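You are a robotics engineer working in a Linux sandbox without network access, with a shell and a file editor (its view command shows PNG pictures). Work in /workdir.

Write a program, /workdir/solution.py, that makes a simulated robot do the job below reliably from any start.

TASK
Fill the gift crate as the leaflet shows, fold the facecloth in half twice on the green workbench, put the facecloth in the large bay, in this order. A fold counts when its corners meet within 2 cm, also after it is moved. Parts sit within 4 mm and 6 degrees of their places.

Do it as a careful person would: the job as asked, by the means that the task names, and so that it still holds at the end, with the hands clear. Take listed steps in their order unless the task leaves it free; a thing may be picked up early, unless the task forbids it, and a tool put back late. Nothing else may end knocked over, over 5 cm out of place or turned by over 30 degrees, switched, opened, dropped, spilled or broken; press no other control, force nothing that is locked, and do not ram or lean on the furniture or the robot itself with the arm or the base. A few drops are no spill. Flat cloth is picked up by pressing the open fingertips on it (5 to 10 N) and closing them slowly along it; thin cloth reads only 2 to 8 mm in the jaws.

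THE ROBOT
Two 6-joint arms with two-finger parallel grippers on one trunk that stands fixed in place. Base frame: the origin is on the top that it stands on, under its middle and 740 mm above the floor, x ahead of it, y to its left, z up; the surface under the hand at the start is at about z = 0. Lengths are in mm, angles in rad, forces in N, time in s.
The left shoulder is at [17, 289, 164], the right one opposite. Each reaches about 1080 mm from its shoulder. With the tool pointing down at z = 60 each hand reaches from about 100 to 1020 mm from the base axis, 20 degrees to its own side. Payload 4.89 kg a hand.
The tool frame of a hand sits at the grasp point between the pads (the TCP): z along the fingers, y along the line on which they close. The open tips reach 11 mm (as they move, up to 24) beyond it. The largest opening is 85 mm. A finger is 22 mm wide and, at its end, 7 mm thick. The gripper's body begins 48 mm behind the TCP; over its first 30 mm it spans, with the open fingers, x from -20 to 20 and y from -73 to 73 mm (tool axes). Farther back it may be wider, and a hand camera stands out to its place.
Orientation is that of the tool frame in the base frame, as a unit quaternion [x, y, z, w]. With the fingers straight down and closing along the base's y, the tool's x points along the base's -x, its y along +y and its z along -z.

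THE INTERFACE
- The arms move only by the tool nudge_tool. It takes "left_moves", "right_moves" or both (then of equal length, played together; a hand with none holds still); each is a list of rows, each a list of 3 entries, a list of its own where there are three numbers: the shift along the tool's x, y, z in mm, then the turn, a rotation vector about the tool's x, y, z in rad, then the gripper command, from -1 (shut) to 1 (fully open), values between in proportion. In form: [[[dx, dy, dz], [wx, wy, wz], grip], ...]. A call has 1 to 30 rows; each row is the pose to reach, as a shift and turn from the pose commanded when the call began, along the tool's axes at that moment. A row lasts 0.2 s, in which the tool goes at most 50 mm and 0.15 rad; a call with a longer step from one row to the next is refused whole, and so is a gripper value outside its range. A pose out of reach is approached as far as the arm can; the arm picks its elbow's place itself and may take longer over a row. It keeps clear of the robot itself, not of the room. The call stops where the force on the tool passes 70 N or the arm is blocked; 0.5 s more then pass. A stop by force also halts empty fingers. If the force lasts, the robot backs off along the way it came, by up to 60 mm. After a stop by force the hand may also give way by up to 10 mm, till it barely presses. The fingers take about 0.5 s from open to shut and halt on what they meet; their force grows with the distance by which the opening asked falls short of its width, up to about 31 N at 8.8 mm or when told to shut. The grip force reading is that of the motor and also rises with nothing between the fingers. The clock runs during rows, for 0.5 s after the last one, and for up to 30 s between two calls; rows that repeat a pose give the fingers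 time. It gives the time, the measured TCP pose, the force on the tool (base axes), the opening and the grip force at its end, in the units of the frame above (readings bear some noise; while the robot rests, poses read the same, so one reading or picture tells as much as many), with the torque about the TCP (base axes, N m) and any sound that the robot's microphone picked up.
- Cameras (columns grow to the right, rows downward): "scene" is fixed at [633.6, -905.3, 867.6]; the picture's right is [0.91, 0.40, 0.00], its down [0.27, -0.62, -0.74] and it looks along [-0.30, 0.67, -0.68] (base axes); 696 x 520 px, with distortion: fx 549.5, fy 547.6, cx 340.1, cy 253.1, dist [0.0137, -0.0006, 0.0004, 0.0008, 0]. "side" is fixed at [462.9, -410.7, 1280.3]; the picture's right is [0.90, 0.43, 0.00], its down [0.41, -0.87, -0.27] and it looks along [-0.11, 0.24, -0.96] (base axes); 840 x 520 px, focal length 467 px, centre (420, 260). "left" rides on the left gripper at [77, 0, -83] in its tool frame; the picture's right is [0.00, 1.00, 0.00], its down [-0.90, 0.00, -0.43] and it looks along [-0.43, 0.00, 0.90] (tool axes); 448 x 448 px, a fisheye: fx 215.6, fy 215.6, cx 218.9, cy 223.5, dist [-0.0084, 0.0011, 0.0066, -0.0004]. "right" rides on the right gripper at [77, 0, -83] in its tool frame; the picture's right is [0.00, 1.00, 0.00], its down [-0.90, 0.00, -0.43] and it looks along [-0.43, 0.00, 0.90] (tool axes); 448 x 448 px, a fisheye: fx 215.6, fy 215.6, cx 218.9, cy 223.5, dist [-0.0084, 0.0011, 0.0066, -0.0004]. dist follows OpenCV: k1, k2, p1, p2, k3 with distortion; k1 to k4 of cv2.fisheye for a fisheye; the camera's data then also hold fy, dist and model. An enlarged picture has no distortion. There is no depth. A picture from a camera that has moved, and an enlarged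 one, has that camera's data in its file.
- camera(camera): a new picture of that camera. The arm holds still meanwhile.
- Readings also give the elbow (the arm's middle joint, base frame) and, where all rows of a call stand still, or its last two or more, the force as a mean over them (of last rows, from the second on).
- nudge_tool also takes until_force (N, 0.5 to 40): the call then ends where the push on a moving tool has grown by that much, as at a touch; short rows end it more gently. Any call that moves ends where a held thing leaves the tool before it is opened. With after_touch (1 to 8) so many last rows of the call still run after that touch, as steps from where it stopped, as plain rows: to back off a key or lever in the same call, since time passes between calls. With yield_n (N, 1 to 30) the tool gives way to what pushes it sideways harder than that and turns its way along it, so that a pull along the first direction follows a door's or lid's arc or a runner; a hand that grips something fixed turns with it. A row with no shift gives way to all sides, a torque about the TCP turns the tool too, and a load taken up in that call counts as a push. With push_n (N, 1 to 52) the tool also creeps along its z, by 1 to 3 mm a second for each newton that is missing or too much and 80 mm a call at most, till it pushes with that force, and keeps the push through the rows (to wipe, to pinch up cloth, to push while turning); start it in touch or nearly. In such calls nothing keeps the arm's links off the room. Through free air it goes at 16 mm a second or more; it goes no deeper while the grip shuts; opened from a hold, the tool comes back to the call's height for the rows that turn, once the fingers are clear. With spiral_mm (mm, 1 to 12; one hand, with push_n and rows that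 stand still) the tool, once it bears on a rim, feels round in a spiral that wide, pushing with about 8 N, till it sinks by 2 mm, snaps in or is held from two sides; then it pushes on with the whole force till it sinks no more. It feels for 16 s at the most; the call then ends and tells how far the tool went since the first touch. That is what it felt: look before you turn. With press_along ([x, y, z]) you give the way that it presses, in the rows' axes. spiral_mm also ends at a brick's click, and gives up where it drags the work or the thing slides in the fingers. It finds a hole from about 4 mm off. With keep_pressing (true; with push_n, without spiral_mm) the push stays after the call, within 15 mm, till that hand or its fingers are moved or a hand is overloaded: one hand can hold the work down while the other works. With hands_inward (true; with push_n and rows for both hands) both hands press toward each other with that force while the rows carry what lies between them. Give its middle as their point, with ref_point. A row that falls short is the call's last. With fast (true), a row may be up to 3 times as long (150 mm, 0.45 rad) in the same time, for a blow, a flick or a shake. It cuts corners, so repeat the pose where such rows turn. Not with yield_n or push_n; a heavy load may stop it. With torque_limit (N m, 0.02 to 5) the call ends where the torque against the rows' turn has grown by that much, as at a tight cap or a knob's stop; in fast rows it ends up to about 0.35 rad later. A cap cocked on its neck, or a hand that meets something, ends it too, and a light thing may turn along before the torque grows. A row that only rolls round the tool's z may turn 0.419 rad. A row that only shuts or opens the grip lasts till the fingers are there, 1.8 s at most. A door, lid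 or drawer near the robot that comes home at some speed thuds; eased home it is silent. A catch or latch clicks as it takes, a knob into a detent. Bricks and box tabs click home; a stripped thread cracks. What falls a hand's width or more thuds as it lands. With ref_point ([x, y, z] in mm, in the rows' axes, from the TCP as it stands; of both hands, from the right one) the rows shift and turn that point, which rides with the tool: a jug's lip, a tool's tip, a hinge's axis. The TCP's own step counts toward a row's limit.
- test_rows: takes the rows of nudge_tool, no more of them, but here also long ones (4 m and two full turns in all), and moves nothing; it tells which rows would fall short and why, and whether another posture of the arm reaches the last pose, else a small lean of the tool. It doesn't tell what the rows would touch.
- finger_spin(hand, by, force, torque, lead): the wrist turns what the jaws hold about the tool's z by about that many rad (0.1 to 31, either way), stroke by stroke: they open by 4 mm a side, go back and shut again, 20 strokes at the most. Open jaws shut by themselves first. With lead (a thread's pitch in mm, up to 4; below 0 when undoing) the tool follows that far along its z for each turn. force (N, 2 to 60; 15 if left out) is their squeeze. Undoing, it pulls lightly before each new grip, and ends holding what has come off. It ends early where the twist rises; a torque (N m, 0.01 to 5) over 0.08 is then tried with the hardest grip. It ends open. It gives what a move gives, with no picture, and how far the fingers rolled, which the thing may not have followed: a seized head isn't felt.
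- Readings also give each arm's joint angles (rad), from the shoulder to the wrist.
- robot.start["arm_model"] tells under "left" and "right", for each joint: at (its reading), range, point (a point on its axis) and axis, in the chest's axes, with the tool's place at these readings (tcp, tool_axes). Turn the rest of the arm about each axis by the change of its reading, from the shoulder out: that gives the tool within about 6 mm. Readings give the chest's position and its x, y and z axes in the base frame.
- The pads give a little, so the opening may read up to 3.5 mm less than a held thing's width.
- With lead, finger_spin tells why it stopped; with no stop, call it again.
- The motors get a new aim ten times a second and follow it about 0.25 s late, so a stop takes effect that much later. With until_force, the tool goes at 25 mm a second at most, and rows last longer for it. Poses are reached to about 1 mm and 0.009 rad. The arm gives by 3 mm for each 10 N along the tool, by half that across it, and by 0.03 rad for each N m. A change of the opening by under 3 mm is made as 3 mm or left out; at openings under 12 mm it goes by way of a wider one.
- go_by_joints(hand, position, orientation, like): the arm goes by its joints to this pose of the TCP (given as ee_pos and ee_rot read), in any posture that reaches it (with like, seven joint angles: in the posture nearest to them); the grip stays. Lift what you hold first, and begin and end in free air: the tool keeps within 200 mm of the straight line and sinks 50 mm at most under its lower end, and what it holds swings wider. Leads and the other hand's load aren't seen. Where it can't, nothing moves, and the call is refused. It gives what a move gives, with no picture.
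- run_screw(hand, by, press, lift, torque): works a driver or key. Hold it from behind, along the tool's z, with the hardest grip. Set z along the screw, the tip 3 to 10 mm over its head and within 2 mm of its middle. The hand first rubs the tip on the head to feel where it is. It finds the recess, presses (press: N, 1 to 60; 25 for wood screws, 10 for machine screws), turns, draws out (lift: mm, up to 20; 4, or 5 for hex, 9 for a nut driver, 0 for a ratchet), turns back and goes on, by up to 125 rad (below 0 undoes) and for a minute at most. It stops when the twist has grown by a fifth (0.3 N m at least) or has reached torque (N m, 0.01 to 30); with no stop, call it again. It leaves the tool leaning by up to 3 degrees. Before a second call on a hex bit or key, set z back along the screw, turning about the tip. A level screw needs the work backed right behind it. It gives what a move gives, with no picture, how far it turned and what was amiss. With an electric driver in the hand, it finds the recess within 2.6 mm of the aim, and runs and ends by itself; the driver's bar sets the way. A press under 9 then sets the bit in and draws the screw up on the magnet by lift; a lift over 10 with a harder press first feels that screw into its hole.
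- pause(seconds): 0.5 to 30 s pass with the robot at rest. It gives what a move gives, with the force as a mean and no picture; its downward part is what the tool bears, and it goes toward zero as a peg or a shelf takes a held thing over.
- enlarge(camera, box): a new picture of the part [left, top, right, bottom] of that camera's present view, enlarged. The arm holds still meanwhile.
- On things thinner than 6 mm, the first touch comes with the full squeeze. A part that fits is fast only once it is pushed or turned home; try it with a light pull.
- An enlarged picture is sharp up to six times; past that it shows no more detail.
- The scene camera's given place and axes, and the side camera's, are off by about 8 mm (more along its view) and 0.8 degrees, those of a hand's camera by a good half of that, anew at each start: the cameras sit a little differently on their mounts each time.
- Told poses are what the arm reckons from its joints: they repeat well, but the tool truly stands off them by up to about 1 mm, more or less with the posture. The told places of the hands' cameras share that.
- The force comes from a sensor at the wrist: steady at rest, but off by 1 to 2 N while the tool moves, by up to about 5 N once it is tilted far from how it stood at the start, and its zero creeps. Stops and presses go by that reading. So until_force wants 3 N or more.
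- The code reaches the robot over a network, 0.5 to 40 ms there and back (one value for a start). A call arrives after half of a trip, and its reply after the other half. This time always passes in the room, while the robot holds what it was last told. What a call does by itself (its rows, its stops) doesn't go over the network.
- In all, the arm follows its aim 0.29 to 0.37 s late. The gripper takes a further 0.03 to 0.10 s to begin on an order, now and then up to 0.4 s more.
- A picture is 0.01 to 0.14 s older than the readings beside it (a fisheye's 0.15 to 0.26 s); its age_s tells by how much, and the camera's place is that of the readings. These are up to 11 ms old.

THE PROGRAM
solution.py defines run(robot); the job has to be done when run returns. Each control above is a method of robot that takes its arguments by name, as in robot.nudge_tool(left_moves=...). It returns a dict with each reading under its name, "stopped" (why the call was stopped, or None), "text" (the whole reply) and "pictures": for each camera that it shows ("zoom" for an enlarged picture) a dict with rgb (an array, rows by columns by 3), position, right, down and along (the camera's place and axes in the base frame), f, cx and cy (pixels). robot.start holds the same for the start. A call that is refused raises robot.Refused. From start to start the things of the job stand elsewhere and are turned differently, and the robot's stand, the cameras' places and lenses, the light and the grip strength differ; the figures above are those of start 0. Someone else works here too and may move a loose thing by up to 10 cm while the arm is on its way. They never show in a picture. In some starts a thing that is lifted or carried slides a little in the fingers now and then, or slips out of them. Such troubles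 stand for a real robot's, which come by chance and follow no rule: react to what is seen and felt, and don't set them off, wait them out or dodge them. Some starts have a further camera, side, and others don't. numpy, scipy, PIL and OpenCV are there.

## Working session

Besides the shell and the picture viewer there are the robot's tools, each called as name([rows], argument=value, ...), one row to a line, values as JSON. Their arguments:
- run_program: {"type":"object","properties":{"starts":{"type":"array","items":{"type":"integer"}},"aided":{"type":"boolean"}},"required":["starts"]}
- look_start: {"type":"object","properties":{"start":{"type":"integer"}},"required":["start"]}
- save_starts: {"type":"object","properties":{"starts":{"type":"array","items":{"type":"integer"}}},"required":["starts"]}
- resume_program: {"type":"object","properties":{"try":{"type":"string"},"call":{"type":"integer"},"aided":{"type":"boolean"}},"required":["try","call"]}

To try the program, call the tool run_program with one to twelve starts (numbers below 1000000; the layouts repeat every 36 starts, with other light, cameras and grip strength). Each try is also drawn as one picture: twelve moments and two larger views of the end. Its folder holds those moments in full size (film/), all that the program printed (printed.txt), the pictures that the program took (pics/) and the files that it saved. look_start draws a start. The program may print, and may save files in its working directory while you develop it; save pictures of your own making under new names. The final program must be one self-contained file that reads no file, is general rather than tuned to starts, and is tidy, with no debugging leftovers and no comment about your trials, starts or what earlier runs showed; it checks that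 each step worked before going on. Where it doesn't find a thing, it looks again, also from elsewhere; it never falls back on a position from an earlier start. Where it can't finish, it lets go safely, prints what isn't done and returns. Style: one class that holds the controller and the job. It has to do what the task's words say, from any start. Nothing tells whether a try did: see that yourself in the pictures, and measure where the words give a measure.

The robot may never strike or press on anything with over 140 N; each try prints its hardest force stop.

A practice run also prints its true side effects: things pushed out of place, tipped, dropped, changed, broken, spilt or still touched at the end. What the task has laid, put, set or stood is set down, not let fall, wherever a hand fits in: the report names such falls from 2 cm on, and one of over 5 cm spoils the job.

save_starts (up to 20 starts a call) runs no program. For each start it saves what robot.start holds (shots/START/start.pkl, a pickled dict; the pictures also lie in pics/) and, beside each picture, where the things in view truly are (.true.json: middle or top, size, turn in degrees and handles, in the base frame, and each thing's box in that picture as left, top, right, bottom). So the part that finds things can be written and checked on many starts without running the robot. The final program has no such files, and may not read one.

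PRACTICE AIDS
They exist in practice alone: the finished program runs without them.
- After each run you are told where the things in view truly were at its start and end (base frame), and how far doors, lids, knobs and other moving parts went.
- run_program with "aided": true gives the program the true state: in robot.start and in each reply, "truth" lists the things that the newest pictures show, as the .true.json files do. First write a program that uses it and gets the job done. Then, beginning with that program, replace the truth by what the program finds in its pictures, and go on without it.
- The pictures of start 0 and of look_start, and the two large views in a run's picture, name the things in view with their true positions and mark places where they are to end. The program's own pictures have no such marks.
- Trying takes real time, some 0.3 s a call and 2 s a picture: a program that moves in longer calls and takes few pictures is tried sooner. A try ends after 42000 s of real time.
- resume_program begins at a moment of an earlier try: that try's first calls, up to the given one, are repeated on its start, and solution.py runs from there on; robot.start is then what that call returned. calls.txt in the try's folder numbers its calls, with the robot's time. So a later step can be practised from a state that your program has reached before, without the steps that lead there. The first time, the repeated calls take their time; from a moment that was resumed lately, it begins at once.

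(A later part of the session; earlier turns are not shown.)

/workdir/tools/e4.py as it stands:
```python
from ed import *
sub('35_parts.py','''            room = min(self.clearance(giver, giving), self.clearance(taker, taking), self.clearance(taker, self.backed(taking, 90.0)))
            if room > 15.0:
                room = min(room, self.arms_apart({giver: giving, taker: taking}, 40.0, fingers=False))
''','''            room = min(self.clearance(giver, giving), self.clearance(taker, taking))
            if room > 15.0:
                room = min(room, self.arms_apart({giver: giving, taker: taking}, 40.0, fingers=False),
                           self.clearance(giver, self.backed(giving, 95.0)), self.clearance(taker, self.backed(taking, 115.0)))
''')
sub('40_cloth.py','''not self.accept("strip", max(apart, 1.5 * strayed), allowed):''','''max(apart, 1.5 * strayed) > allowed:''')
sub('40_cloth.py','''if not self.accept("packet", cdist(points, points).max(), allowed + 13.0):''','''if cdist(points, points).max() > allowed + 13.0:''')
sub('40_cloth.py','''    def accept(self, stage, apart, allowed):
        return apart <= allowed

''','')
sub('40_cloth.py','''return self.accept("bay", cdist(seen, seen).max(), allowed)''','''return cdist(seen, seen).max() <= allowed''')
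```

```bash
cd /workdir && cat parts/90_job.py && cat parts/99_run.py && cat tools/build.sh && ls exp && cat exp/debug.py
```

```text
    # ------------------------------------------------------------------ the job

    def prepare(self):
        """Set the cameras right and learn where everything is."""
        for hand in HANDS:
            self.balance(self.as_view(self.start["pictures"][hand], hand))
        self.right_arms()
        self.overview(["crate", "leaflet"])
        self.calibrate("left")
        self.measure_leaflet("left")
        if self.leaflet_home is None:
            self.leaflet_home = self.spot(self.things["leaflet"])
        reaches = ([-97.0, 100.0, 60.0], [20.0, 0.0, 190.0], [100.0, -250.0, 30.0], [60.0, -400.0, 30.0])
        self.make_room([("right", self.at(self.things["crate"]["place"] + reach)) for reach in reaches], ["left"])
        self.park("left")
        self.calibrate("right")

    def fill_crate(self):
        self.survey(dropped=bool(self.tried))
        self.note_board()
        self.make_room_to_pick(self.loose())
        for _ in range(2 * len(STEPS)):
            if len(self.seated) == len(STEPS):
                return
            self.fill()
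        raise RuntimeError("parts had to be taken out again too often")

    def stow_cloth(self):
        """Fold the cloth and put it into the large bay; if it does not lie neatly there, it is folded anew."""
        self.insist(self.make_room_to_fold)
        for allowed in (21.5, 23.0, 26.0, 40.0):
            corners = self.fold_cloth()
            try:
                if self.place_cloth(corners, allowed):
                    return
            except RuntimeError as trouble:
                print("Trying again:", trouble)
        raise RuntimeError("the facecloth does not lie folded in the large bay")

    def insist(self, step):
        """Do a step; if it goes wrong, it is begun anew, twice at the most."""
        for _ in range(2):
            try:
                return step()
            except RuntimeError as trouble:
                self.recover(trouble)
        return step()

    def empty_hands(self):
        for hand in HANDS:
            if self.held[hand]:
                self.set_down(hand)
        if self.lane is not None:
            self.let_cloth_go()

    def park_both(self):
        for hand in HANDS:
            self.park(hand)

    def run(self):
        """Do the steps in their order as far as they can be done, tidy up and say what is left."""
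        left = ["fill the crate", "fold the facecloth and put it in the large bay"]
        try:
            self.insist(self.prepare)
            self.insist(self.fill_crate)
            left.pop(0)
            self.stow_cloth()
            left.pop(0)
        except Exception as trouble:
            print("Stopped:", trouble)
        for tidy in (self.empty_hands, self.return_leaflet, self.park_both):
            try:
                self.insist(tidy)
            except Exception as trouble:
                print("While tidying up:", trouble)
        print("Not done: " + "; ".join(left) if left else "The job is done.")


def run(robot):
    Job(robot).run()
#!/bin/bash
# build.sh [experiment [state]]  -> solution.py
cd /workdir
if [ -n "$1" ]; then cat $(ls parts/*.py | grep -v 99_run) exp/debug.py ${2:+exp/state.py} exp/$1.py > solution.py; else cat parts/*.py | grep -v 'self.report(' > solution.py; fi
python3 -m py_compile solution.py && wc -l solution.py; date
40_cloth_035.txt
40_cloth_036.txt
40_cloth_039.txt
40_cloth_040.txt
40_cloth_044.txt
40_cloth_047.txt
40_cloth_052.txt
40_cloth_ctx7.txt
c1.py
c10.py
c11.py
c12.py
c13.py
c14.py
c15.py
c16.py
c17.py
c18.py
c19.py
c2.py
c20.py
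c3.py
c4.py
c5.py
c6.py
c7.py
c8.py
c9.py
d1.py
d10.py
d9.py
debug.py
e1.py
e2.py
e3.py
e4.py
f1.py
f2.py
f3.py
g1.py
lib0.py
state.py
state_020_90.py


import pickle, builtins, traceback, time, functools
_f = open('log.txt', 'w') if __name__ != 'solution' else None
def fmt(x):
    if isinstance(x, (np.ndarray, float, np.floating)): return np.round(x, 2).tolist()
    if isinstance(x, dict) and 'place' in x and 'kind' in x:
        return '%s@%s z%s yaw%.1f sup%.2f' % (x['kind'], np.round(x['place'], 1).tolist(), np.round(x['axes'][:, 2], 3).tolist(), np.degrees(np.arctan2(x['axes'][1, 0], x['axes'][0, 0])), x['support'])
    if isinstance(x, (list, tuple)) and len(x) < 8: return [fmt(y) for y in x]
    if isinstance(x, (str, int, bool, type(None), np.bool_)): return x
    return '..'
def log(*a): builtins.print(*[fmt(x) for x in a], file=_f, flush=True)
def print(*a): log('PRINT', *[str(x) for x in a], *([traceback.format_exc()] if a[0].startswith(('Stopped', 'While')) else []))
class Dbg(Job):
    def __init__(s, robot):
        s.n = 0; s.calls = 0; s.truth = robot.start.get('truth'); s.tag = ''; s.depth = 0; s.stack = []
        super().__init__(robot)
        pickle.dump(robot.start, open('start.pkl', 'wb'))
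    @classmethod
    def resume(cls, robot):
        import base64, zlib
        _, STATE, par = min(STATES, key=lambda v: abs(v[0] - robot.start['time_s'])); globals().update(par); log('PARAM', str(par))
        s = cls.__new__(cls); s.__dict__.update(pickle.loads(zlib.decompress(base64.b64decode(STATE))))
        s.robot = robot; s.n = 0; s.truth = robot.start.get('truth'); s.tag = ''; s.depth = 0; s.stack = []
        s.now.update(robot.start)
        return s
    def call(s, name, **a):
        r = super().call(name, **a); s.calls += 1
        if r.get('truth'): s.truth = r['truth']
        if r['stopped']: log('  ' * s.depth, 'STOP', s.calls, r['stopped'][r['stopped'].find(':') + 1:][:50], *[x for h in HANDS if h + '_moves' in a for x in (s.pose(h), r[h + '_force'])])
        for l in r['text'].split('\n'):
            if 'reach' in l and name == 'nudge_tool': log('SHORT', s.calls, l[:260], s.pose('left'), s.pose('right'))
            if 'sound' in l or 'hear' in l or 'thud' in l: log('SOUND', s.calls, l)
        return r
    def th(s, name):
        T = (s.truth['things'] if isinstance(s.truth, dict) else s.truth) or []
        return [t for t in T if name in t['name']]
    def look(s, hand, points=None, margin=0.0):
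        v = super().look(hand, points, margin); s.n += 1
        v['id'] = s.n
        pickle.dump(dict(v, truth=s.truth, mount=dict(s.mount), gain=dict(s.gain), call=s.calls, tag=s.tag or '/'.join(s.stack), things=dict(s.things), held={h: s.held[h] and dict(s.held[h]) for h in HANDS}, seated=list(s.seated), now={k: x for k, x in s.now.items() if k not in ('pictures', 'truth')}), open('v%03d.pkl' % s.n, 'wb'))
        return v
    def note(s, name, thing):
        if thing and not (s.stack and s.stack[-1] in ('make_room', 'slide_leaflet')):
            T = sorted(s.th(thing['kind']), key=lambda t: np.linalg.norm(np.array(t['centre']) - thing['place']))[:1]
            log('  ' * s.depth, 'note v%d' % s.n, name, thing, *['TRUE %s yaw %s tilt %s' % (t['centre'], t.get('yaw'), t.get('tilt')) for t in T])
        super().note(name, thing)
    def note_carried(s, hand, thing):
        T = sorted(s.th(thing['kind']), key=lambda t: np.linalg.norm(np.array(t['centre']) - thing['place']))[:1]
        log('  ' * s.depth, 'carried v%d' % s.n, thing, 'moved', thing['place'] - s.carried(hand)['place'], 'gap', s.opening(hand), *['TRUE %s yaw %s tilt %s' % (t['centre'], t.get('yaw'), t.get('tilt')) for t in T])
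        super().note_carried(hand, thing)
    def set_gap(s, hands, gap, rows=1, **o):
        r = super().set_gap(hands, gap, rows, **o)
        if gap > 0 and getattr(s, 'snaps', 0) and rows > 2: s.snap('open')
        if gap == 0: log('  ' * s.depth, 'shut', *[x for h in ([hands] if isinstance(hands, str) else hands) for x in (s.pose(h), s.opening(h), r[h + '_force'])])
        return r
    def show(s, h, *a): log(s.calls, s.now['time_s'], *a, h, s.pose(h), s.now[h + '_force'], s.opening(h), s.now[h + '_grip_force'])
    def save(s):
        pickle.dump({k: ({a: x for a, x in v.items() if a not in ('pictures', 'truth')} if k == 'now' else v) for k, v in s.__dict__.items() if k not in ('robot', 'start', 'n', 'calls', 'truth', 'tag', 'depth', 'stack')}, open('state%03d.pkl' % s.calls, 'wb'))
def traced(name):
    f = getattr(Job, name)
    def g(s, *a, **k):
        log('  ' * s.depth + '>', name, 'call', s.calls, 't', s.now['time_s'], *a, *([s.pose(a[0]), s.now[a[0] + '_torque']] if name in ('lower', 'rub') else [])); s.depth += 1; s.stack.append(name)
        if s.depth == 1: s.save()
        try:
            r = f(s, *a, **k)
            if r is not None: log('  ' * s.depth + '=', r)
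            return r
        finally: s.depth -= 1; s.stack.pop()
    setattr(Dbg, name, g)
for _n in 'overview calibrate measure_leaflet survey add_parts back_out inspect clear_round drag dig_out set_down make_room slide_leaflet fill pick lift take hand_over seat lower rub withdraw in_place find_crate_again'.split():
    if hasattr(Job, _n): traced(_n)

class Cl(Dbg):
    k = 0; snaps = False; until = 1e9; folds = 0; packets = 0
    def snap(s, tag):
        if s.snaps:
            for h in HANDS:
                p, A = s.tool(h)
                if p[2] > 130 or s.parked(h): continue
                v = Job.look(s, h, [p + 10 * A[:, 2], p + 70 * A[:, 2]], 45.0); s.k += 1; cv2.imwrite('hand%02d_%s%s.jpg' % (s.k, h[0], tag), v['rgb'][:, :, ::-1])
            s.cl('snap ' + tag)
    def own(s):
        return next((t['own_corners'] for t in s.th('facecloth') if 'own_corners' in t), None)
    def cl(s, tag):
        for t in s.th('facecloth'): log('CLOTH', tag, 'v%d' % s.n, 'call', s.calls, 't', s.now['time_s'], str(np.array(t['own_corners']).astype(int).tolist()).replace(' ', ''), t['lies_open'], t['top_z'])
        for t in s.th('leaflet'):
            if np.linalg.norm(np.subtract(getattr(s, 'leaf', t['centre']), t['centre'])) > 2: log('LEAFLET MOVED', s.leaf, t['centre'])
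            s.leaf = t['centre']
    def lead(s, stances, step=22.0):
        super().lead(stances, step); log('  lead', s.calls, *[x for h in stances[0] for x in (s.pose(h), s.now[h + '_force'], s.opening(h))])
        if s.gap['left'] < 30: s.snap('lead')
    def work_jaws(s, hands, *a, **k):
        super().work_jaws(hands, *a, **k); log('  jaws', s.calls, *[x for h in hands for x in (s.pose(h), s.now[h + '_force'], s.opening(h))])
    def see_cloth(s, *a, **k):
        if s.now['time_s'] > s.until: raise TimeoutError('time')
        o = super().see_cloth(*a, **k); s.cl('see'); Q, fill = s.rectangle(o); log('RECT', Q[:, :2].round(), np.linalg.norm(Q - np.roll(Q, -1, 0), axis=1), fill, s.share(o)); s.save(); return o
    def report(s, kind, *a):
        import json
        log('REPORT', json.dumps(dict(kind=kind, v=s.n, call=s.calls, t=s.now['time_s'], own=s.own(), data=a, P={k: globals()[k] for k in s.shown}, yaw=s.bearing(s.things['crate']['axes'][:, 0])), default=lambda x: np.round(x, 1).tolist()))
    shown = ()
    def make_room_to_fold(s): super().make_room_to_fold(); log('LANE', s.lane, s.strips); s.leaf = None; del s.leaf
    def spread(s, pairs, peel): log('STAGE', 'peel' if peel else 'spread', s.calls); super().spread(pairs, peel)
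    def tug(s, ways): log('STAGE', 'tug', s.calls); super().tug(ways)
    def first_fold(s, Q): log('STAGE fold1', s.calls); s.folds += 1; return super().first_fold(Q)
    def second_fold(s, Q): log('STAGE fold2', s.calls); s.packets += 1; return super().second_fold(Q)
    def put_away(s, Q): log('STAGE away', s.calls); super().put_away(Q)
    def in_reach(s, st):
        r = super().in_reach(st)
        if not r: log('PRINT out of reach')
        return r
```

```bash
cd /workdir && cat parts/35_parts.py
```

```text
    # ------------------------------------------------------------------ taking parts

    def grips(self, thing):
        """The ways to hold a part: place and axes of the tool in the part's frame, its width there, a merit."""
        kind, (x, y, z), ways = thing["kind"], np.eye(3), []
        if kind in DIVIDERS:
            length, thickness, height = DIVIDERS[kind]
            for sign in (1.0, -1.0):
                for along in (0.0, 50.0, -50.0, 92.0, -92.0) if kind == "long" else (0.0,):
                    ways.append((along * x + sign * (height - 22.0) * z, -sign * z, y, 2 * thickness, -abs(along) / 4))
                if kind == "long":
                    ways += [(along * x + sign * (thickness + 0.4) * y, -sign * y, x, 11.0, -15.0) for along in (75.0, -75.0)]
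                else:
                    for depth, swing in ((14.0, 0.0), (17.0, 0.3), (17.0, -0.3), (15.0, 0.55), (15.0, -0.55)):
                        way = -sign * self.turn(swing * y) @ z
                        ways.append((sign * (height - depth / 2) * z + depth / 2 * way, way, y, 2 * thickness, -8.0))
                    ways.append((sign * (length - 20.0) * x, -sign * x, y, 2 * thickness, -15.0))
            down, lowest = -thing["axes"][2], self.corners(thing)[:, 2].min()
            for across, beside, half, merit in ((x, z, length, -40.0 if abs(down @ z) > 0.95 else -15.0), (z, x, height, -32.0)) if kind == "short" else ():
                way = self.unit(down - across * (down @ across) + 1e-6 * y)
                for aside, off in itertools.product((0.0, 11.0, -11.0, 18.0, -18.0), (0.0, 8.0, -8.0) if abs(down @ beside) > 0.7 else (0.0,)):
                    depth = np.clip(self.placed(thing, aside * beside)[2] - lowest - 0.7, 0.0, 8.0)
                    ways.append((aside * beside + off * np.cross(across, way) + depth * way, way, across, 2 * half,
                                 merit - abs(aside) / 4 - abs(off) / 2))
        else:
            radius, _, neck, cap_radius, height = BOTTLES[kind]
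            for angle in np.arange(0.0, np.pi, np.pi / 8):
                across, tips = self.heading(angle), (height / 2 - min(height - neck - 0.5, 17.0)) * z
                ways += [(tips, -self.turn(swing * across) @ z, across, 2 * cap_radius, -20.0 * abs(swing)) for swing in (0.0, 0.4, -0.4)]
                ways += [((16.0 - height / 2) * z, self.turn(swing * across) @ z, across, 2 * radius, -15.0) for swing in (0.7, -0.7)]
            down = self.unit(-thing["axes"][2] * [1.0, 1.0, 0.0] + [1e-6, 0.0, 0.0])
            for foot, swing in itertools.product((0.25, 0.15, 0.4), (0.0, 0.3, -0.3)):
                way = self.turn(swing * z) @ down
                ways.append(((foot - 0.5) * height * z + 8.0 * way, way, np.cross(z, way), 2 * radius,
                             -15.0 - 20.0 * abs(foot - 0.25) - 10.0 * abs(swing)))
        return [{"place": tips - self.tip_reach(width) * way, "axes": np.c_[np.cross(sign * across, way), sign * across, way],
                 "width": width, "merit": merit} for tips, way, across, width, merit in ways for sign in (1.0, -1.0)]

    def grip_pose(self, hand, thing, grip):
        place = grip["place"] + grip.get("aside", 0.0) * grip["axes"][:, 1]
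        return self.pose_of(hand, self.placed(thing, place), thing["axes"] @ grip["axes"])

    def backed(self, pose, distance):
        return self.shifted(pose, -distance * self.axes(pose)[:, 2])

    def alike(self, pose, other):
        """Whether the fingers stand at the same places in two poses."""
        return np.abs(np.r_[pose[:3] - other[:3], 40.0 * (pose[3:5] - other[3:5]), 25.0 * self.wrap(pose[5] - other[5], 0.0, np.pi)]).max() < 8.0

    def lies_low(self, thing):
        return thing["kind"] in DIVIDERS and self.corners(thing)[:, 2].max() < 30.0

    def plan_pick(self, name, shift=0.0, without=None):
        """The best hand, grip and opening for a loose part, and how much room they leave; also were it shifted, or another part gone."""
        thing, best = dict(self.things[name], place=self.things[name]["place"] + shift), {"room": -1000.0, "merit": -np.inf}
        ignore = (name, without, "board") if thing["kind"] in DIVIDERS and abs(thing["axes"][2, 2]) > 0.95 else (name, without)
        openings = [(spare, 0.0) for spare in ((16.0, 10.0, 6.0) if self.lies_low(thing) else (24.0, 12.0))]
        if thing["kind"] in BOTTLES and abs(thing["axes"][2, 2]) < 0.5:
            # A lying bottle gives way to a finger that comes down close beside it.
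            openings += [(10.0, aside) for aside in (4.0, -4.0, 8.0, -8.0)]
        for hand, grip in itertools.product(HANDS[::-1], self.grips(thing)):
            pose = self.grip_pose(hand, thing, grip)
            ease = (grip["merit"] - 10.0 * np.linalg.norm(pose[3:5]) - 1.5 * abs(self.twist(hand, pose))
                    - np.linalg.norm(pose[:3] - self.base(hand)) / 50.0
                    - 8.0 * sum(self.alike(pose, other) for other in self.tried))
            if np.linalg.norm(pose[3:5]) > 0.75 or ease + 43.0 < best["merit"]:
                continue
            for spare, aside in openings:
                pose, gap = self.grip_pose(hand, thing, dict(grip, aside=aside)), grip["width"] + spare
                room = min(self.clearance(hand, self.backed(pose, back), gap, ignore, taking=True) for back in (0.0, 40.0, 85.0))
                room = min(room, 8.0 - 0.75 * abs(aside)) if aside else room
                merit = ease + 3.0 * min(room, 8.0) + 0.3 * min(room, 30.0) + 0.4 * spare
                if merit > best["merit"]:
                    best = dict(grip, aside=aside, hand=hand, pose=pose, gap=gap, room=room, merit=merit)
                if room > 8.0 or room < -100.0:
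                    break
        return best

    def in_small_bays(self, name):
        crate = self.things["crate"]
        x, y, _ = ((self.corners(self.things[name]) - crate["place"]) @ crate["axes"]).T
        return x.min() < STEPS[0][1] + 8.0 and x.max() > 3.0 - CRATE_HALF[0] and y.min() < CRATE_HALF[1] - 3.0 and y.max() > 3.0 - CRATE_HALF[1]

    def pick(self, kind):
        """Take a loose part of this kind, but first of all any that has dropped into the small bays. Gives the hand that holds it."""
        if kind in self.missing():
            self.survey(dropped=True)
        names = list(filter(self.in_small_bays, self.loose())) or self.loose(kind)
        if not names:
            raise RuntimeError(f"the {NAMES[kind]} was not found")
        name = max(names, key=lambda name: self.plan_pick(name)["merit"])
        self.make_room_to_pick([name])
        views = []
        for turn in range(6 if self.tried or self.plan_pick(name)["room"] < -2.0 else 0):
            views = self.inspect(name)
            if not (self.clear_round(name) or self.drag(name, anyhow=turn == 0) or self.dig_out(name)):
                break
            views = []
        if self.plan_pick(name)["room"] < -2.0:
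            raise RuntimeError(f"there is no room to take the {NAMES[self.things[name]['kind']]}")
        return self.lift(name, views)

    def dig_out(self, name):
        """Take the last placed part out again if there is no room for one that has dropped into the small bays. False if there is no need."""
        if not (self.seated and self.in_small_bays(name) and self.plan_pick(name)["room"] < -2.0):
            return False
        step = self.seated.pop()
        del self.obstacles[step]
        self.note_loose(self.goal(step))
        last = self.loose()[-1]
        if self.plan_pick(last)["room"] < -2.0:
            raise RuntimeError(f"the {NAMES[step[0]]} cannot be taken out again")
        self.set_down(self.lift(last), aside=True)
        return True

    def clear_round(self, name):
        """Set aside the neighbour that leaves no room to take a part. False if there is none."""
        room = self.plan_pick(name)["room"]
        for other in sorted(self.loose(), key=lambda other: cdist(self.obstacles[other][::5], self.obstacles[name][::5]).min())[1:4]:
            if room < -2.0 and self.plan_pick(name, without=other)["room"] > room + 2.0 and self.plan_pick(other)["room"] > -2.0:
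                self.set_down(self.lift(other, self.inspect(other)), aside=True)
                return True
        return False

    def shifts(self, name, lengths):
        """Level shifts of a part, those that end farthest from all things first; with each, whether it leads into nothing."""
        corners = self.corners(self.things[name])
        sides = ConvexHull(corners[:, :2]).equations
        points = np.concatenate([cloud for other, cloud in self.obstacles.items() if other != name])
        points = points[(np.linalg.norm(points - corners.mean(axis=0), axis=1) < 184.0 + max(lengths)) & (points[:, 2] > corners[:, 2].min() - 1.0)]

        def apart(shift):
            return ((points - shift)[:, :2] @ sides[:, :2].T + sides[:, 2]).max(axis=1)

        shifts = [far * self.things["crate"]["axes"] @ self.heading(angle) for far in lengths for angle in np.arange(8) * np.pi / 4]
        least = min(apart(0.0).min(initial=1.0), 1.0) - 1.0
        return [(shift, all(np.all(apart(part) > least - np.linalg.norm(part) / 30.0) for part in np.linspace(shift / 8, shift, 8)))
                for shift in sorted(shifts, key=lambda shift: np.exp(-apart(shift) / 12.0).sum()) if self.bench_room(corners + shift) > 10.0]

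    def plan_drag(self, name, anyhow):
        """The shift that makes a lying or leaning part easier to take, or None.

        With anyhow, a part that can't be taken goes towards the most open side even if it can hardly move.
        """
        plan = self.plan_pick(name)
        stuck = plan["room"] < 0.0 or any(self.alike(plan["pose"], pose) for pose in self.tried)
        if abs(self.things[name]["axes"][2, 2]) > 0.98 or (plan["room"] > 4.0 and not stuck):
            return None
        near = self.shifts(name, (18.0, 36.0))
        for shifts in (near, self.shifts(name, (80.0, 130.0, 180.0)) if stuck else []):
            merits = [(self.plan_pick(name, shift)["merit"], shift) for shift in [shift for shift, free in shifts if free][:4]]
            merit, shift = max(merits, key=lambda entry: entry[0] - np.linalg.norm(entry[1]) / 20.0, default=(-np.inf, None))
            if merit > plan["merit"] + 6.0:
                return shift
        return 14.0 * self.unit(near[0][0]) if anyhow and near and plan["room"] < -2.0 else None

    def drag(self, name, anyhow):
        """Press the shut fingertips on a part and draw it to where it is easier to take. False if that isn't done."""
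        thing, shift = self.things[name], self.plan_drag(name, anyhow)
        if shift is None:
            return False
        corners = self.corners(thing)
        middle = corners[corners[:, 2] > corners[:, 2].max() - 6.0].mean(axis=0)
        middle[2] = corners[:, 2].max() + self.tip_reach(0.0)
        presses = [(hand, self.unwound(hand, self.at(middle + ahead * self.unit(shift), None, self.bearing(shift) + yaw)))
                   for hand in HANDS for ahead in (0.0, 7.0) for yaw in np.arange(8) * np.pi / 4]

        def room(press):
            return min(self.clearance(press[0], self.shifted(press[1], way), 0.0, (name,)) for way in (0.0 * UP, shift / 2, shift, 70.0 * UP))

        hand, pose = max(presses, key=lambda press: min(room(press), 8.0) - abs(self.twist(*press)) - np.linalg.norm(press[1][:3] - self.base(press[0])) / 100.0)
        if room((hand, pose)) < 0.0:
            return False
        self.travel(hand, self.shifted(pose, UP * 90.0), gap=0.0)
        self.go(hand, self.shifted(pose, UP * 35.0), step=20.0)
        self.move(hand, self.shifted(pose, -UP * 15.0), step=3.0, until_force=4.0)
        pose = self.pose(hand)
        self.move(hand, *[pose] * 6, self.shifted(pose, shift), step=3.0, push_n=4.0)
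        if thing["kind"] in BOTTLES:
            # Across its axis it rolls, and goes half as far as the fingers.
            shift = (shift + thing["axes"][:, 2] * (shift @ thing["axes"][:, 2])) / 2
        self.note(name, dict(thing, place=thing["place"] + shift))
        self.go(hand, self.shifted(self.pose(hand), UP * 110.0), step=20.0)
        return True

    def lift(self, name, views=()):
        """Look closely at a loose part, if these views have not just done so, take it and lift it. Gives the hand that holds it."""
        plan, thing = self.plan_pick(name), self.things[name]
        hand, pose, kind = plan["hand"], plan["pose"], thing["kind"]
        self.tried.append(pose)
        eyes = [np.r_[thing["place"][:2], (310.0 if kind == "long" else 250.0) + rise] for rise in (0.0, 60.0)]

        def check(views, reach):
            seen = self.settled(thing, views, reach)
            if self.fit(seen, views[-1:], 4.0, SLACK_NEAR)["support"] < 0.45 and self.agreement(seen, views[-1:]) < 0.5:
                raise RuntimeError(f"the {NAMES[kind]} is no longer where it was seen")
            self.note(name, seen)
            return seen

        if not views:
            views = [self.mask(view, name) for view in self.look_from(hand, eyes, self.corners(thing), 35.0, pose[5] + np.array([0.0, 1.57, -1.57]))]
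            thing = check(views, 12.0) if views else thing
        self.travel(hand, self.backed(self.grip_pose(hand, thing, plan), 85.0), gap=plan["gap"])
        thing = check([*views, self.mask(self.look(hand, self.corners(thing), 30.0), name)], 8.0)
        self.take(hand, thing, plan, self.grip_pose(hand, thing, plan))
        self.note(name, None)
        self.go(hand, self.shifted(self.pose(hand), UP * 25.0), step=8.0)
        self.go(hand, self.shifted(self.pose(hand), UP * 85.0), step=25.0)
        self.check_hold(hand)
        return hand

    def take(self, hand, thing, grip, pose):
        """Close in on a thing and shut the fingers on it."""
        self.go(hand, self.backed(pose, 40.0 if self.lies_low(thing) else 34.0), step=25.0)
        if self.lies_low(thing):
            self.move(hand, self.backed(pose, -8.0), step=2.5, until_force=4.0)
            self.back_off(hand, 0.5)
            missed = self.pose(hand)[2] > pose[2] + 9.0
        else:
            missed = not self.move(hand, pose, step=5.0, until_force=5.0) and np.linalg.norm(self.pose(hand)[:3] - pose[:3]) > 5.0
        if missed:
            raise RuntimeError(f"the fingers met something on their way to the {NAMES[thing['kind']]}")
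        self.set_gap(hand, max(grip["width"] - 4.0, 0.0), rows=3)
        self.set_gap(hand, 0.0)
        if not grip["width"] - 4.5 < self.opening(hand) < grip["width"] + 3.0 or self.opening(hand) < 1.0:
            self.set_gap(hand, grip["gap"])
            raise RuntimeError(f"the fingers did not get the {NAMES[thing['kind']]}")
        place, axes = self.tool(hand)
        squared = self.turn(np.cross(axes.T @ thing["axes"] @ grip["axes"][:, 1], [0.0, 1.0, 0.0])) @ axes.T @ thing["axes"]
        pinch = (self.placed(thing, grip["place"]) - place) @ axes * [1.0, 0.0, 1.0]
        self.held[hand] = dict(self.thing(thing["kind"], pinch - squared @ grip["place"], squared), width=self.opening(hand))
< truncated lines 233-394 >
...it was seen")
        self.note("crate", crates[0])
        views = [self.look(looker, points, 12.0 + np.ptp(points, axis=0).max() / 14) for looker in lookers]
        swing = crates[0]["axes"] @ crates[1]["axes"].T
        shift = crates[0]["place"] - swing @ crates[1]["place"]
        views[1].update(place=shift + swing @ views[1]["place"], axes=swing @ views[1]["axes"],
                        tool=(shift + swing @ views[1]["tool"][0], swing @ views[1]["tool"][1]))
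        return views

    def fit_carried(self, hand, views):
        """Find the held part in views. Between the pads it can only slide and swing."""
        thing, (place, axes) = self.carried(hand), self.tool(hand)
        slack = (8.0, 3.0, 8.0, 0.001, 0.2, 0.01 if thing["kind"] == "long" else 0.001)

        def merit(fit):
            return fit["support"] - min(np.abs(self.corners(fit) - self.corners(thing)).max() / 200.0, 0.25)

        fits = [self.fit(thing, views, 6.0, slack, frame=axes)]
        if fits[0]["support"] < 0.7:
            for sag, swing in itertools.product((0.0, 9.0), (0.0, 0.15, -0.15, 0.35, -0.35)):
                swung = self.turn(swing * axes[:, 1])
                guess = dict(thing, place=place + swung @ (thing["place"] - place) - sag * UP, axes=swung @ thing["axes"])
                fits.append(self.fit(guess, views, 12.0, slack, frame=axes))
        best = max(fits, key=merit)
        best = max((self.fit(guess, views, 3.0, slack, frame=axes) for guess in (best, self.slid(best, views))), key=merit)
        if merit(best) > 0.27:
            self.note_carried(hand, best)
        return merit(best) > 0.27

    def measure_carried(self, hand):
        """See how the held part stands to the crate."""
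        self.check_hold(hand)
        if not self.fit_carried(hand, self.aligned_views(hand, self.corners(self.carried(hand)))):
            raise RuntimeError(f"the {NAMES[self.held[hand]['kind']]} cannot be made out in the fingers")

    def seat(self, hand, step, way):
        """Line the held part up over its place, lower it to the crate's floor and let go."""
        kind, low = step[0], CRATE_RIM - CRATE_FLOOR + 4.0
        hover = self.seating_pose(hand, step, way, 100.0 if kind in BOTTLES else 62.0)
        # The way leads over the large bay, not over the parts that are in their places.
        beside = self.shifted(hover, 100.0 * self.things["crate"]["axes"][:, 0])
        if kind != "long" and np.linalg.norm((self.pose(hand) - hover)[:2]) > 60.0 and self.clearance(hand, beside, self.gap[hand]) > 20.0:
            self.travel(hand, beside)
            self.check_hold(hand)
        self.travel(hand, hover)
        self.check_hold(hand)
        self.post_watcher(hand, step, way)
        self.measure_carried(hand)
        for attempt in range(4):
            for _ in range(3):
                goal = self.seating_pose(hand, step, way, low)
                if np.linalg.norm((goal - hover)[3:5]) > 0.45:
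                    raise RuntimeError(f"the {NAMES[kind]} has swung in the fingers")
                self.go(hand, self.at(goal, max(goal[2] + 3.0, self.pose(hand)[2] - 5.0), goal[5], goal[3:5]), goal, step=15.0)
                if kind in BOTTLES and not attempt:
                    break
                self.go_exactly(hand, goal)
                self.measure_carried(hand)
                goal = self.seating_pose(hand, step, way, low)
                if np.abs(self.corners(self.carried(hand, goal)) - self.corners(self.carried(hand))).max() < 2.0:
                    break
            self.go_exactly(hand, goal)
            self.check_hold(hand)
            if self.lower(hand, step, way):
                break
            self.withdraw(hand, step, way)
        else:
            raise RuntimeError(f"the {NAMES[kind]} does not go into its place")
        self.let_go(hand, 12.0, 100.0)

    def lower(self, hand, step, way):
        """Lower the part, a divider feeling for its slots; True if it comes to the crate's floor."""
        floor, across = self.seating_pose(hand, step, way)[2], self.tool(hand)[1][:, 1]
        unloaded = across @ self.now[hand + "_torque"]

        def sink(level, force, step):
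            pose = self.pose(hand)
            return self.move(hand, self.at(pose, level, pose[5], pose[3:5]), step=step, until_force=force)

        for radius in (1.5, 1.5, 2.0, 2.0, 2.5, None) if step[0] in DIVIDERS else ():
            free = sink(floor + SLOT_TOP - CRATE_FLOOR - 4.5, 3.5, 1.2)
            if free and abs(across @ self.now[hand + "_torque"] - unloaded) < 0.12:
                break
            if radius is None:
                return False
            self.rub(hand, radius, 0.0 if free else 1.2, radius / 100.0 * (step[0] == "long"))
        sink(floor - 5.0, 6.0, 2.5)
        return self.pose(hand)[2] < floor + (8.0 if step[0] == "long" else 4.0)

    def rub(self, hand, radius, press, swing):
        """Press lightly and go round, then to and fro about the vertical: what finds its slot drops in and stays."""
        pose = self.shifted(self.pose(hand), -press * UP)
        path = [self.shifted(pose, radius * min(1.0, angle / 4.0 + 0.2) * self.heading(angle)) for angle in np.linspace(0.0, 10.0, 16)]
        path += [pose + [0.0, 0.0, 0.0, 0.0, 0.0, swing * np.sin(angle)] for angle in np.linspace(0.0, 2 * np.pi, 11 if swing else 1)]
        self.move(hand, *path, pose)

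    def withdraw(self, hand, step, way):
        """Set a part level that has not gone home, so that it does not jam, and lift it out."""
        self.measure_carried(hand)
        levels = np.sort(self.corners(self.carried(hand))[:, 2])
        lift = levels[3] - CRATE_FLOOR if step[0] in DIVIDERS else 0.0
        level, pose = self.seating_pose(hand, step, way, lift), self.pose(hand)
        lean = pose[3:5] + np.clip(level[3:5] - pose[3:5], -0.25, 0.25)
        self.move(hand, self.at(pose, max(level[2], pose[2]), pose[5], lean), step=4.0, until_force=20.0)
        pose = self.pose(hand)
        self.go(hand, self.at(pose, self.seating_pose(hand, step, way, CRATE_RIM + 5.0)[2], pose[5], pose[3:5]), step=8.0)
        self.measure_carried(hand)

    def in_place(self, hand, step):
        """Whether a part that has been let go is seen at its place."""
        goal = dict(self.goal(step), **{"hidden below": CRATE_RIM - 2.0})
        views = self.aligned_views(hand, self.corners(goal))
        goal.update(self.goal(step))
        thing = self.fit(goal, views, 5.0, SLACK_NEAR)
        top = UP * (goal["place"][2] - CRATE_FLOOR - self.things["crate"]["place"][2])
        return thing["support"] > 0.3 and np.abs(self.placed(thing, top) - self.placed(goal, top)).max() < 3.5

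    def next_step(self):
        return STEPS[len(self.seated)]

    def bring(self, afresh):
        """Get the next part into a hand that can hold it over its place; afresh, what is held is first set down. Gives that hand and its way round."""
        for hand in [hand for hand in HANDS if self.held[hand] and (afresh or self.held[hand]["kind"] != self.next_step()[0])]:
            self.set_down(hand, aside=True)
        hand = next((hand for hand in HANDS if self.held[hand]), None) or self.pick(self.next_step()[0])
        step = self.next_step()
        if self.held[hand]["kind"] != step[0]:
            raise RuntimeError(f"the {NAMES[self.held[hand]['kind']]} was in the way")
        if self.plan_seating(hand, step) is None:
            hand = self.hand_over(hand)
        way = self.plan_seating(hand, step)
        if way is None:
            raise RuntimeError(f"the {NAMES[step[0]]} cannot be held over its place")
        return hand, way

    def fill(self):
        """Get the next part into its place; wherever it drops on the way, it is taken up again."""
        self.tried = []
        for attempt in range(14):
            try:
                hand, way = self.bring(afresh=attempt % 3 == 2)
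                step = self.next_step()
                self.seat(hand, step, way)
                if not self.in_place(hand, step):
                    raise RuntimeError(f"the {NAMES[step[0]]} is not seen in its place")
                self.seated.append(step)
                self.note("crate", self.things["crate"])
                return
            except RuntimeError as trouble:
                self.recover(trouble)
        raise RuntimeError(f"the {NAMES[self.next_step()[0]]} is not in its place")

    def recover(self, trouble):
        """After a step that went wrong: see what the hands still hold, and lift them clear."""
        print("Trying again:", trouble)
        for hand in HANDS:
            try:
                if self.held[hand]:
                    self.check_hold(hand)
            except RuntimeError:
                pass
            pose = self.pose(hand)
            if pose[2] < 170.0:
                self.move(hand, self.backed(pose, 40.0), self.at(self.backed(pose, 40.0), 200.0, pose[5], pose[3:5]), step=20.0)

    # ------------------------------------------------------------------ the leaflet

    def make_room(self, poses, hands=HANDS):
        """If the leaflet stands in the way of the arms at these poses, one of the hands slides it to the left."""
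        leaflet, cloud = self.things["leaflet"], self.obstacles["leaflet"]
        arms = np.concatenate([self.arm_spheres(hand, pose, 50.0) for hand, pose in poses])
        shifts = sorted(itertools.product((0.0, 25.0, -25.0), np.arange(0.0, 260.0, 20.0), [0.0]), key=lambda shift: 2.0 * abs(shift[0]) + shift[1])
        for shift in (shift for shift in shifts if (cdist(arms[:, :3], cloud + shift) - arms[:, 3:]).min() > (14.0 if any(shift) else 0.0)):
            if not any(shift) or self.slide_leaflet(self.spot(leaflet) + shift, hands):
                return

    def make_room_to_pick(self, names):
        leaflet, rooms = self.things["leaflet"], [self.plan_pick(name)["room"] for name in names]
        self.note("leaflet", None)
        plans = [self.plan_pick(name) for name in names] if min(rooms, default=9.0) < 8.0 else []
        self.note("leaflet", leaflet)
        if any(room < min(plan["room"], 8.0) - 2.0 for room, plan in zip(rooms, plans)):
            self.make_room([(plan["hand"], self.backed(plan["pose"], back)) for plan in plans if "pose" in plan for back in (0.0, 85.0)])

    def spot(self, thing):
        """Where a standing thing is on the bench and how it is turned."""
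        return np.r_[thing["place"][:2], self.bearing(thing["axes"][:, 0])]

    def note_leaflet(self, spot):
        leaflet = self.things["leaflet"]
        self.note("leaflet", dict(leaflet, place=np.r_[spot[:2], leaflet["place"][2]], axes=self.turn(UP * spot[2])))
        return self.things["leaflet"]

    def leaflet_way(self, goal):
        """Spots that lead the leaflet to a goal while its foot keeps off all things and off the board beside the crate; None if there are none."""
        start = self.spot(self.things["leaflet"])
        others = [cloud[cloud[:, 2] < 45.0] for name, cloud in self.obstacles.items() if name != "leaflet"]
        others += [self.rings([(0.0, 76.0)]) + self.base(hand) * [1.0, 1.0, 0.0] for hand in HANDS]
        others = np.concatenate(others + [self.things["crate"]["place"] + np.linspace([-135.0, -150.0, 0.0], [-135.0, -410.0, 0.0], 14)])

        def room(spot):
            local = (others - [*spot[:2], 0.0]) @ self.turn(UP * spot[2])
            return (np.abs(local[:, :2] - [6.0, 0.0]) - [LEAFLET_FACE[0][0], LEAFLET_HALF]).max(axis=1).min()

        wanted = min(room(start), room(self.leaflet_home), 8.0) - 2.0
        for via in ((start + goal) / 2, np.r_[goal[0], start[1], goal[2]], np.r_[start[0], goal[1], start[2]]):
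            if all(room(spot) > wanted for end in (start, goal) for spot in np.linspace(via, end, 4)):
                return [start, via, goal]
        return None

    def slide_plans(self, way, hands):
        """Hands that can lead the leaflet along a way by its top edge, with their poses; the easiest first."""
        (front, foot), (back, top) = LEAFLET_FACE
        down = self.unit([front - back, 0.0, foot - top])
        normal, plans = np.cross(down, [0.0, 1.0, 0.0]), []
        parked = {hand: self.home(hand) for hand in HANDS}
        for hand, y, swing, sign in itertools.product(hands, np.arange(-180.0, 181.0, 45.0), (0.0, 0.5, -0.5), (1.0, -1.0)):
            along = self.turn(swing * normal) @ down
            grip = {"place": np.array([back, y, top]) + 24.0 * (down - along), "axes": np.c_[np.cross(sign * normal, along), sign * normal, along]}
            poses, room = [], np.inf
            for spot in way[::-1]:
                poses.insert(0, self.grip_pose(hand, self.note_leaflet(spot), grip))
                for pose in (poses[0], self.backed(poses[0], 80.0)):
                    room = min(room, self.clearance(hand, pose, only_arm=True), self.arms_apart({**parked, hand: pose}, 40.0) - 22.0)
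            merit = (min(room, 22.0) - abs(y) / 60.0 - 4.0 * abs(swing) - max(abs(self.twist(hand, pose)) for pose in poses)
                     - max(np.linalg.norm(poses[0][:3] - self.base(hand)) - 450.0, 0.0) / 50.0)
            if room > 8.0 and np.ptp(poses, axis=0)[5] < np.pi:
                plans.append((merit, hand, poses))
        return [plan[1:] for plan in sorted(plans, key=lambda plan: -plan[0])]

    def slide_leaflet(self, goal, hands=HANDS):
        """Take the leaflet by its top edge and slide it over the bench to a spot. False if that cannot be done."""
        way = self.leaflet_way(goal)
        for hand, poses in self.slide_plans(way, hands)[:8] if way else ():
            self.park(self.other(hand))
            if self.plan_way(hand, self.backed(poses[0], 80.0), FULL_GAP)[0] < 2.0:
                continue
            self.travel(hand, self.backed(poses[0], 80.0), gap=50.0)
            self.go(hand, poses[0], step=15.0)
            self.set_gap(hand, 0.0, rows=6)
            self.move(hand, *(self.shifted(pose, UP * 1.5) for pose in poses), poses[-1], step=10.0)
            self.note_leaflet(goal + np.r_[(self.pose(hand) - poses[-1])[:2], 0.0])
            self.set_gap(hand, 40.0, rows=3)
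            if not self.move(hand, self.backed(self.pose(hand), 80.0), step=20.0):
                self.move(hand, self.shifted(self.pose(hand), UP * 60.0 + 30.0 * self.unit((poses[0] - poses[-1])[:3])), step=20.0)
            self.measure_leaflet(hand)
            return True
        return False

    def leaflet_is_at(self, spot):
        return np.abs((self.spot(self.things["leaflet"]) - spot) / [22.0, 22.0, 0.15]).max() < 1.0

    def return_leaflet(self):
        for attempt in range(4):
            if self.leaflet_home is None or self.leaflet_is_at(self.leaflet_home):
                return
            if attempt == 3 or not self.slide_leaflet(self.leaflet_home):
                raise RuntimeError("the leaflet is not back at its place")
```

```bash
cd /workdir && cat runs/060_start102/printed.txt; sed -n 1,60p parts/30_scene.py; cat exp/d10.py; cat exp/e4.py
```

```text
Trying again: no clear way for the left arm
Trying again: the fingers did not get the orange bottle
Trying again: the fingers did not get the orange bottle
Trying again: something is under the orange bottle
Trying again: the fingers did not get the orange bottle
Trying again: the left arm was stopped: stopped in row 5 (left hand): the arm was blocked; the commanded pose is now the measured one
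Trying again: the right arm was stopped: stopped in row 1 (right hand): the held thing left the tool; the commanded pose is now the measured one
Trying again: the hands cannot take the facecloth where it lies
Trying again: the hands cannot take the facecloth where it lies
Trying again: the hands cannot take the facecloth where it lies
Trying again: the hands cannot take the facecloth where it lies
Trying again: the hands cannot take the facecloth where it lies
Trying again: the hands cannot take the facecloth where it lies
Trying again: the hands cannot take the facecloth where it lies
Trying again: the hands cannot take the facecloth where it lies
Trying again: the hands cannot take the facecloth where it lies
Trying again: the hands cannot take the facecloth where it lies
Trying again: the hands cannot take the facecloth where it lies
Trying again: the hands cannot take the facecloth where it lies
Stopped: the facecloth does not lie folded in the large bay
Not done: fold the facecloth and put it in the large bay

    # ------------------------------------------------------------------ knowing the scene

    def surface(self, kind):
        """Points all over a thing, in its own frame."""
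        def grid(*spans):
            return np.array(list(itertools.product(*spans)))

        if kind == "crate":
            points = grid(np.linspace(-1.0, 1.0, 43), np.linspace(-1.0, 1.0, 44), (10.0, 25.0, CRATE_RIM)) * [*CRATE_HALF[:2], 1.0]
            ribs = grid([9.0 - CRATE_HALF[0]], [step[2] + side for step in STEPS[1:5] for side in (-5.0, 5.0)], (10.0, 25.0))
            return np.r_[points[np.any(np.abs(points[:, :2]) > np.array(CRATE_HALF[:2]) - 7.0, axis=1)], ribs]
        if kind == "leaflet":
            return np.array([[x, y, z] for x, z in np.linspace(*LEAFLET_FACE, 21) for y in np.linspace(-LEAFLET_HALF, LEAFLET_HALF, 29)])
        if kind in DIVIDERS:
            length, thickness, height = DIVIDERS[kind]
            return grid(np.linspace(-length, length, int(length / 3)), (-thickness, thickness), np.linspace(-height, height, 5))
        radius, shoulder, neck, cap_radius, height = BOTTLES[kind]
        levels = np.linspace(0.0, height, 14)
        return self.rings(zip(levels - height / 2, np.interp(levels, (shoulder, neck), (radius, cap_radius))))[::2]

    def note(self, name, thing):
        """Remember where a thing is, or with None that it is there no more."""
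        if thing is None:
            self.things.pop(name, None)
            self.obstacles.pop(name, None)
            return
        self.things[name] = thing
        self.obstacles[name] = self.placed(thing, self.surface(thing["kind"]))
        if name == "crate":
            for step in self.seated:
                self.obstacles[step] = self.placed(self.goal(step), self.surface(step[0]))

    def goal(self, step, lift=0.0):
        """A part at its place in the crate, or so much above it."""
        kind, x, y, yaw = step
        half_height = DIVIDERS[kind][2] if kind in DIVIDERS else BOTTLES[kind][4] / 2
        crate = self.things["crate"]
        return self.thing(kind, self.placed(crate, [x, y, CRATE_FLOOR + half_height + lift]), crate["axes"] @ self.turn(UP * yaw))

    @staticmethod
    def patch(middle, half_x, half_y):
        return np.array([[x, y, 0.0] for x in (-half_x, 0.0, half_x) for y in (-half_y, 0.0, half_y)]) + middle

    def levelled(self, thing):
        """A crate or leaflet set flat on the bench."""
        return dict(thing, place=thing["place"] * [1.0, 1.0, 0.0], axes=self.turn(UP * self.bearing(thing["axes"][:, 0])))

    def rim(self):
        return self.placed(self.things["crate"], self.patch(UP * CRATE_RIM, *CRATE_HALF[:2]))

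    def widen_bench(self, view):
        """Add what a view shows of the green top to the known outline of the bench."""
        green = cv2.morphologyEx((self.shade(view, "bench") > 0.5).astype(np.uint8), cv2.MORPH_OPEN, np.ones((5, 5)))
        for contour in sorted(cv2.findContours(green, cv2.RETR_EXTERNAL, cv2.CHAIN_APPROX_SIMPLE)[0], key=cv2.contourArea)[-1:]:
            points = self.on_level(view, contour[:, 0], 0.0)[:, :2]
            points = np.r_[self.bench, points[np.abs(points).max(axis=1) < 900.0]].astype(np.float32)
            self.bench = cv2.convexHull(points)[:, 0]

    def bench_room(self, points):

class Ex(Cl):
    drop = -1; until = 1e9
    def seat(s, hand, step, way):
        first = step not in s.dropped; s.dropped.add(step); s.drop = -1
        if first and s.flat and step[0] == 'short' and step[2] < 0:
            C = s.things['crate']; g = s.goal(step); A = C['axes'] @ s.turn([-0.5, 0, 0]); foot = s.placed(C, [-97, step[2] - (41 if step[2] > -70 else 43), 8])
            base = s.seating_pose(hand, step, way); T = s.carried(hand, base)
            pose = s.holding_pose(hand, foot + 18 * A[:, 2], A @ C['axes'].T @ T['axes'])
            s.travel(hand, s.shifted(pose, 70 * UP)); s.move(hand, pose, step=4.0, until_force=5.0); s.let_go(hand, 5.0, 70.0)
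            log('DROP', 'short', s.pose(hand)[:3], 'rel', 'flat'); raise RuntimeError('scripted')
        if first and s.rng.random() < {'short': 0.8, 'long': 0.4}.get(step[0], 0.4): s.drop = int(s.rng.choice([0, 0, 1, 1, 2]))
        super().seat(hand, step, way)
    def call(s, name, **a):
        if s.now['time_s'] > s.until: s.until = 1e9; raise TimeoutError('slow')
        h = next((h for h in HANDS if s.held[h] and h + '_moves' in a), None)
        if s.drop >= 0 and name == 'nudge_tool' and h and s.stack[-1] == 'seat':
            s.drop -= 1
            if s.drop < 0:
                rows = a[h + '_moves']; k = int(s.rng.integers(0, len(rows))); rows = [list(r) for r in rows[:k + 2]]
                for r in rows[k:]: r[2] = 2 * (s.held[h]['width'] + 25) / 85 - 1
                super().call(name, **{h + '_moves': rows}); log('DROP', s.held[h]['kind'], s.pose(h)[:3], 'rel', (s.pose(h)[:3] - s.things['crate']['place']) @ s.things['crate']['axes'])
                r = super().call(name, **{h + '_moves': [[[0, 0, 0], [0, 0, 0], -1]]})
                s.now['stopped'] = 'scripted'; return dict(r, stopped='scripted')
        return super().call(name, **a)
    def fill(s):
        step = s.next_step(); t = s.now['time_s']; s.until = t + 750
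        try: super().fill(); log('FILLED', step[0], s.now['time_s'] - t); s.until = 1e9
        except (RuntimeError, TimeoutError):
            log('FAILED', step[0], s.now['time_s'] - t); s.until = 1e9; raise TimeoutError('give up')
    def stow_cloth(s): pass
    def return_leaflet(s): pass
def run(robot):
    k = int(abs(robot.start['left_ee_pos'][0]) * 10)
    s = Ex(robot); s.dropped = set(); s.rng = np.random.default_rng(k); s.flat = k % 3 == 0; log('FLAT', s.flat)
    try: s.run()
    except Exception: log(traceback.format_exc())
    log('END', s.calls, s.now['time_s'])

class X(Dbg):
    def lower(s, hand, step, way):
        s.k = getattr(s, 'k', 0) + 1
        rng = np.random.default_rng(int(s.pose(hand)[0] * 100))
        err = np.r_[rng.uniform(-1.2, 1.2, 2), 0, 0, 0, rng.uniform(-0.008, 0.008)]; log('INJECT', err * [1, 1, 1, 1, 1, 122])
        s.go_exactly(hand, s.pose(hand) + err)
        return super().lower(hand, step, way)
def run(robot):
    s = X(robot)
    try:
        s.prepare(); s.survey(); s.make_room(s.loose())
        for step in STEPS[:3]: s.fill(step)
    except Exception:
        log(traceback.format_exc())
    log('END', s.calls, s.now['time_s'])
```

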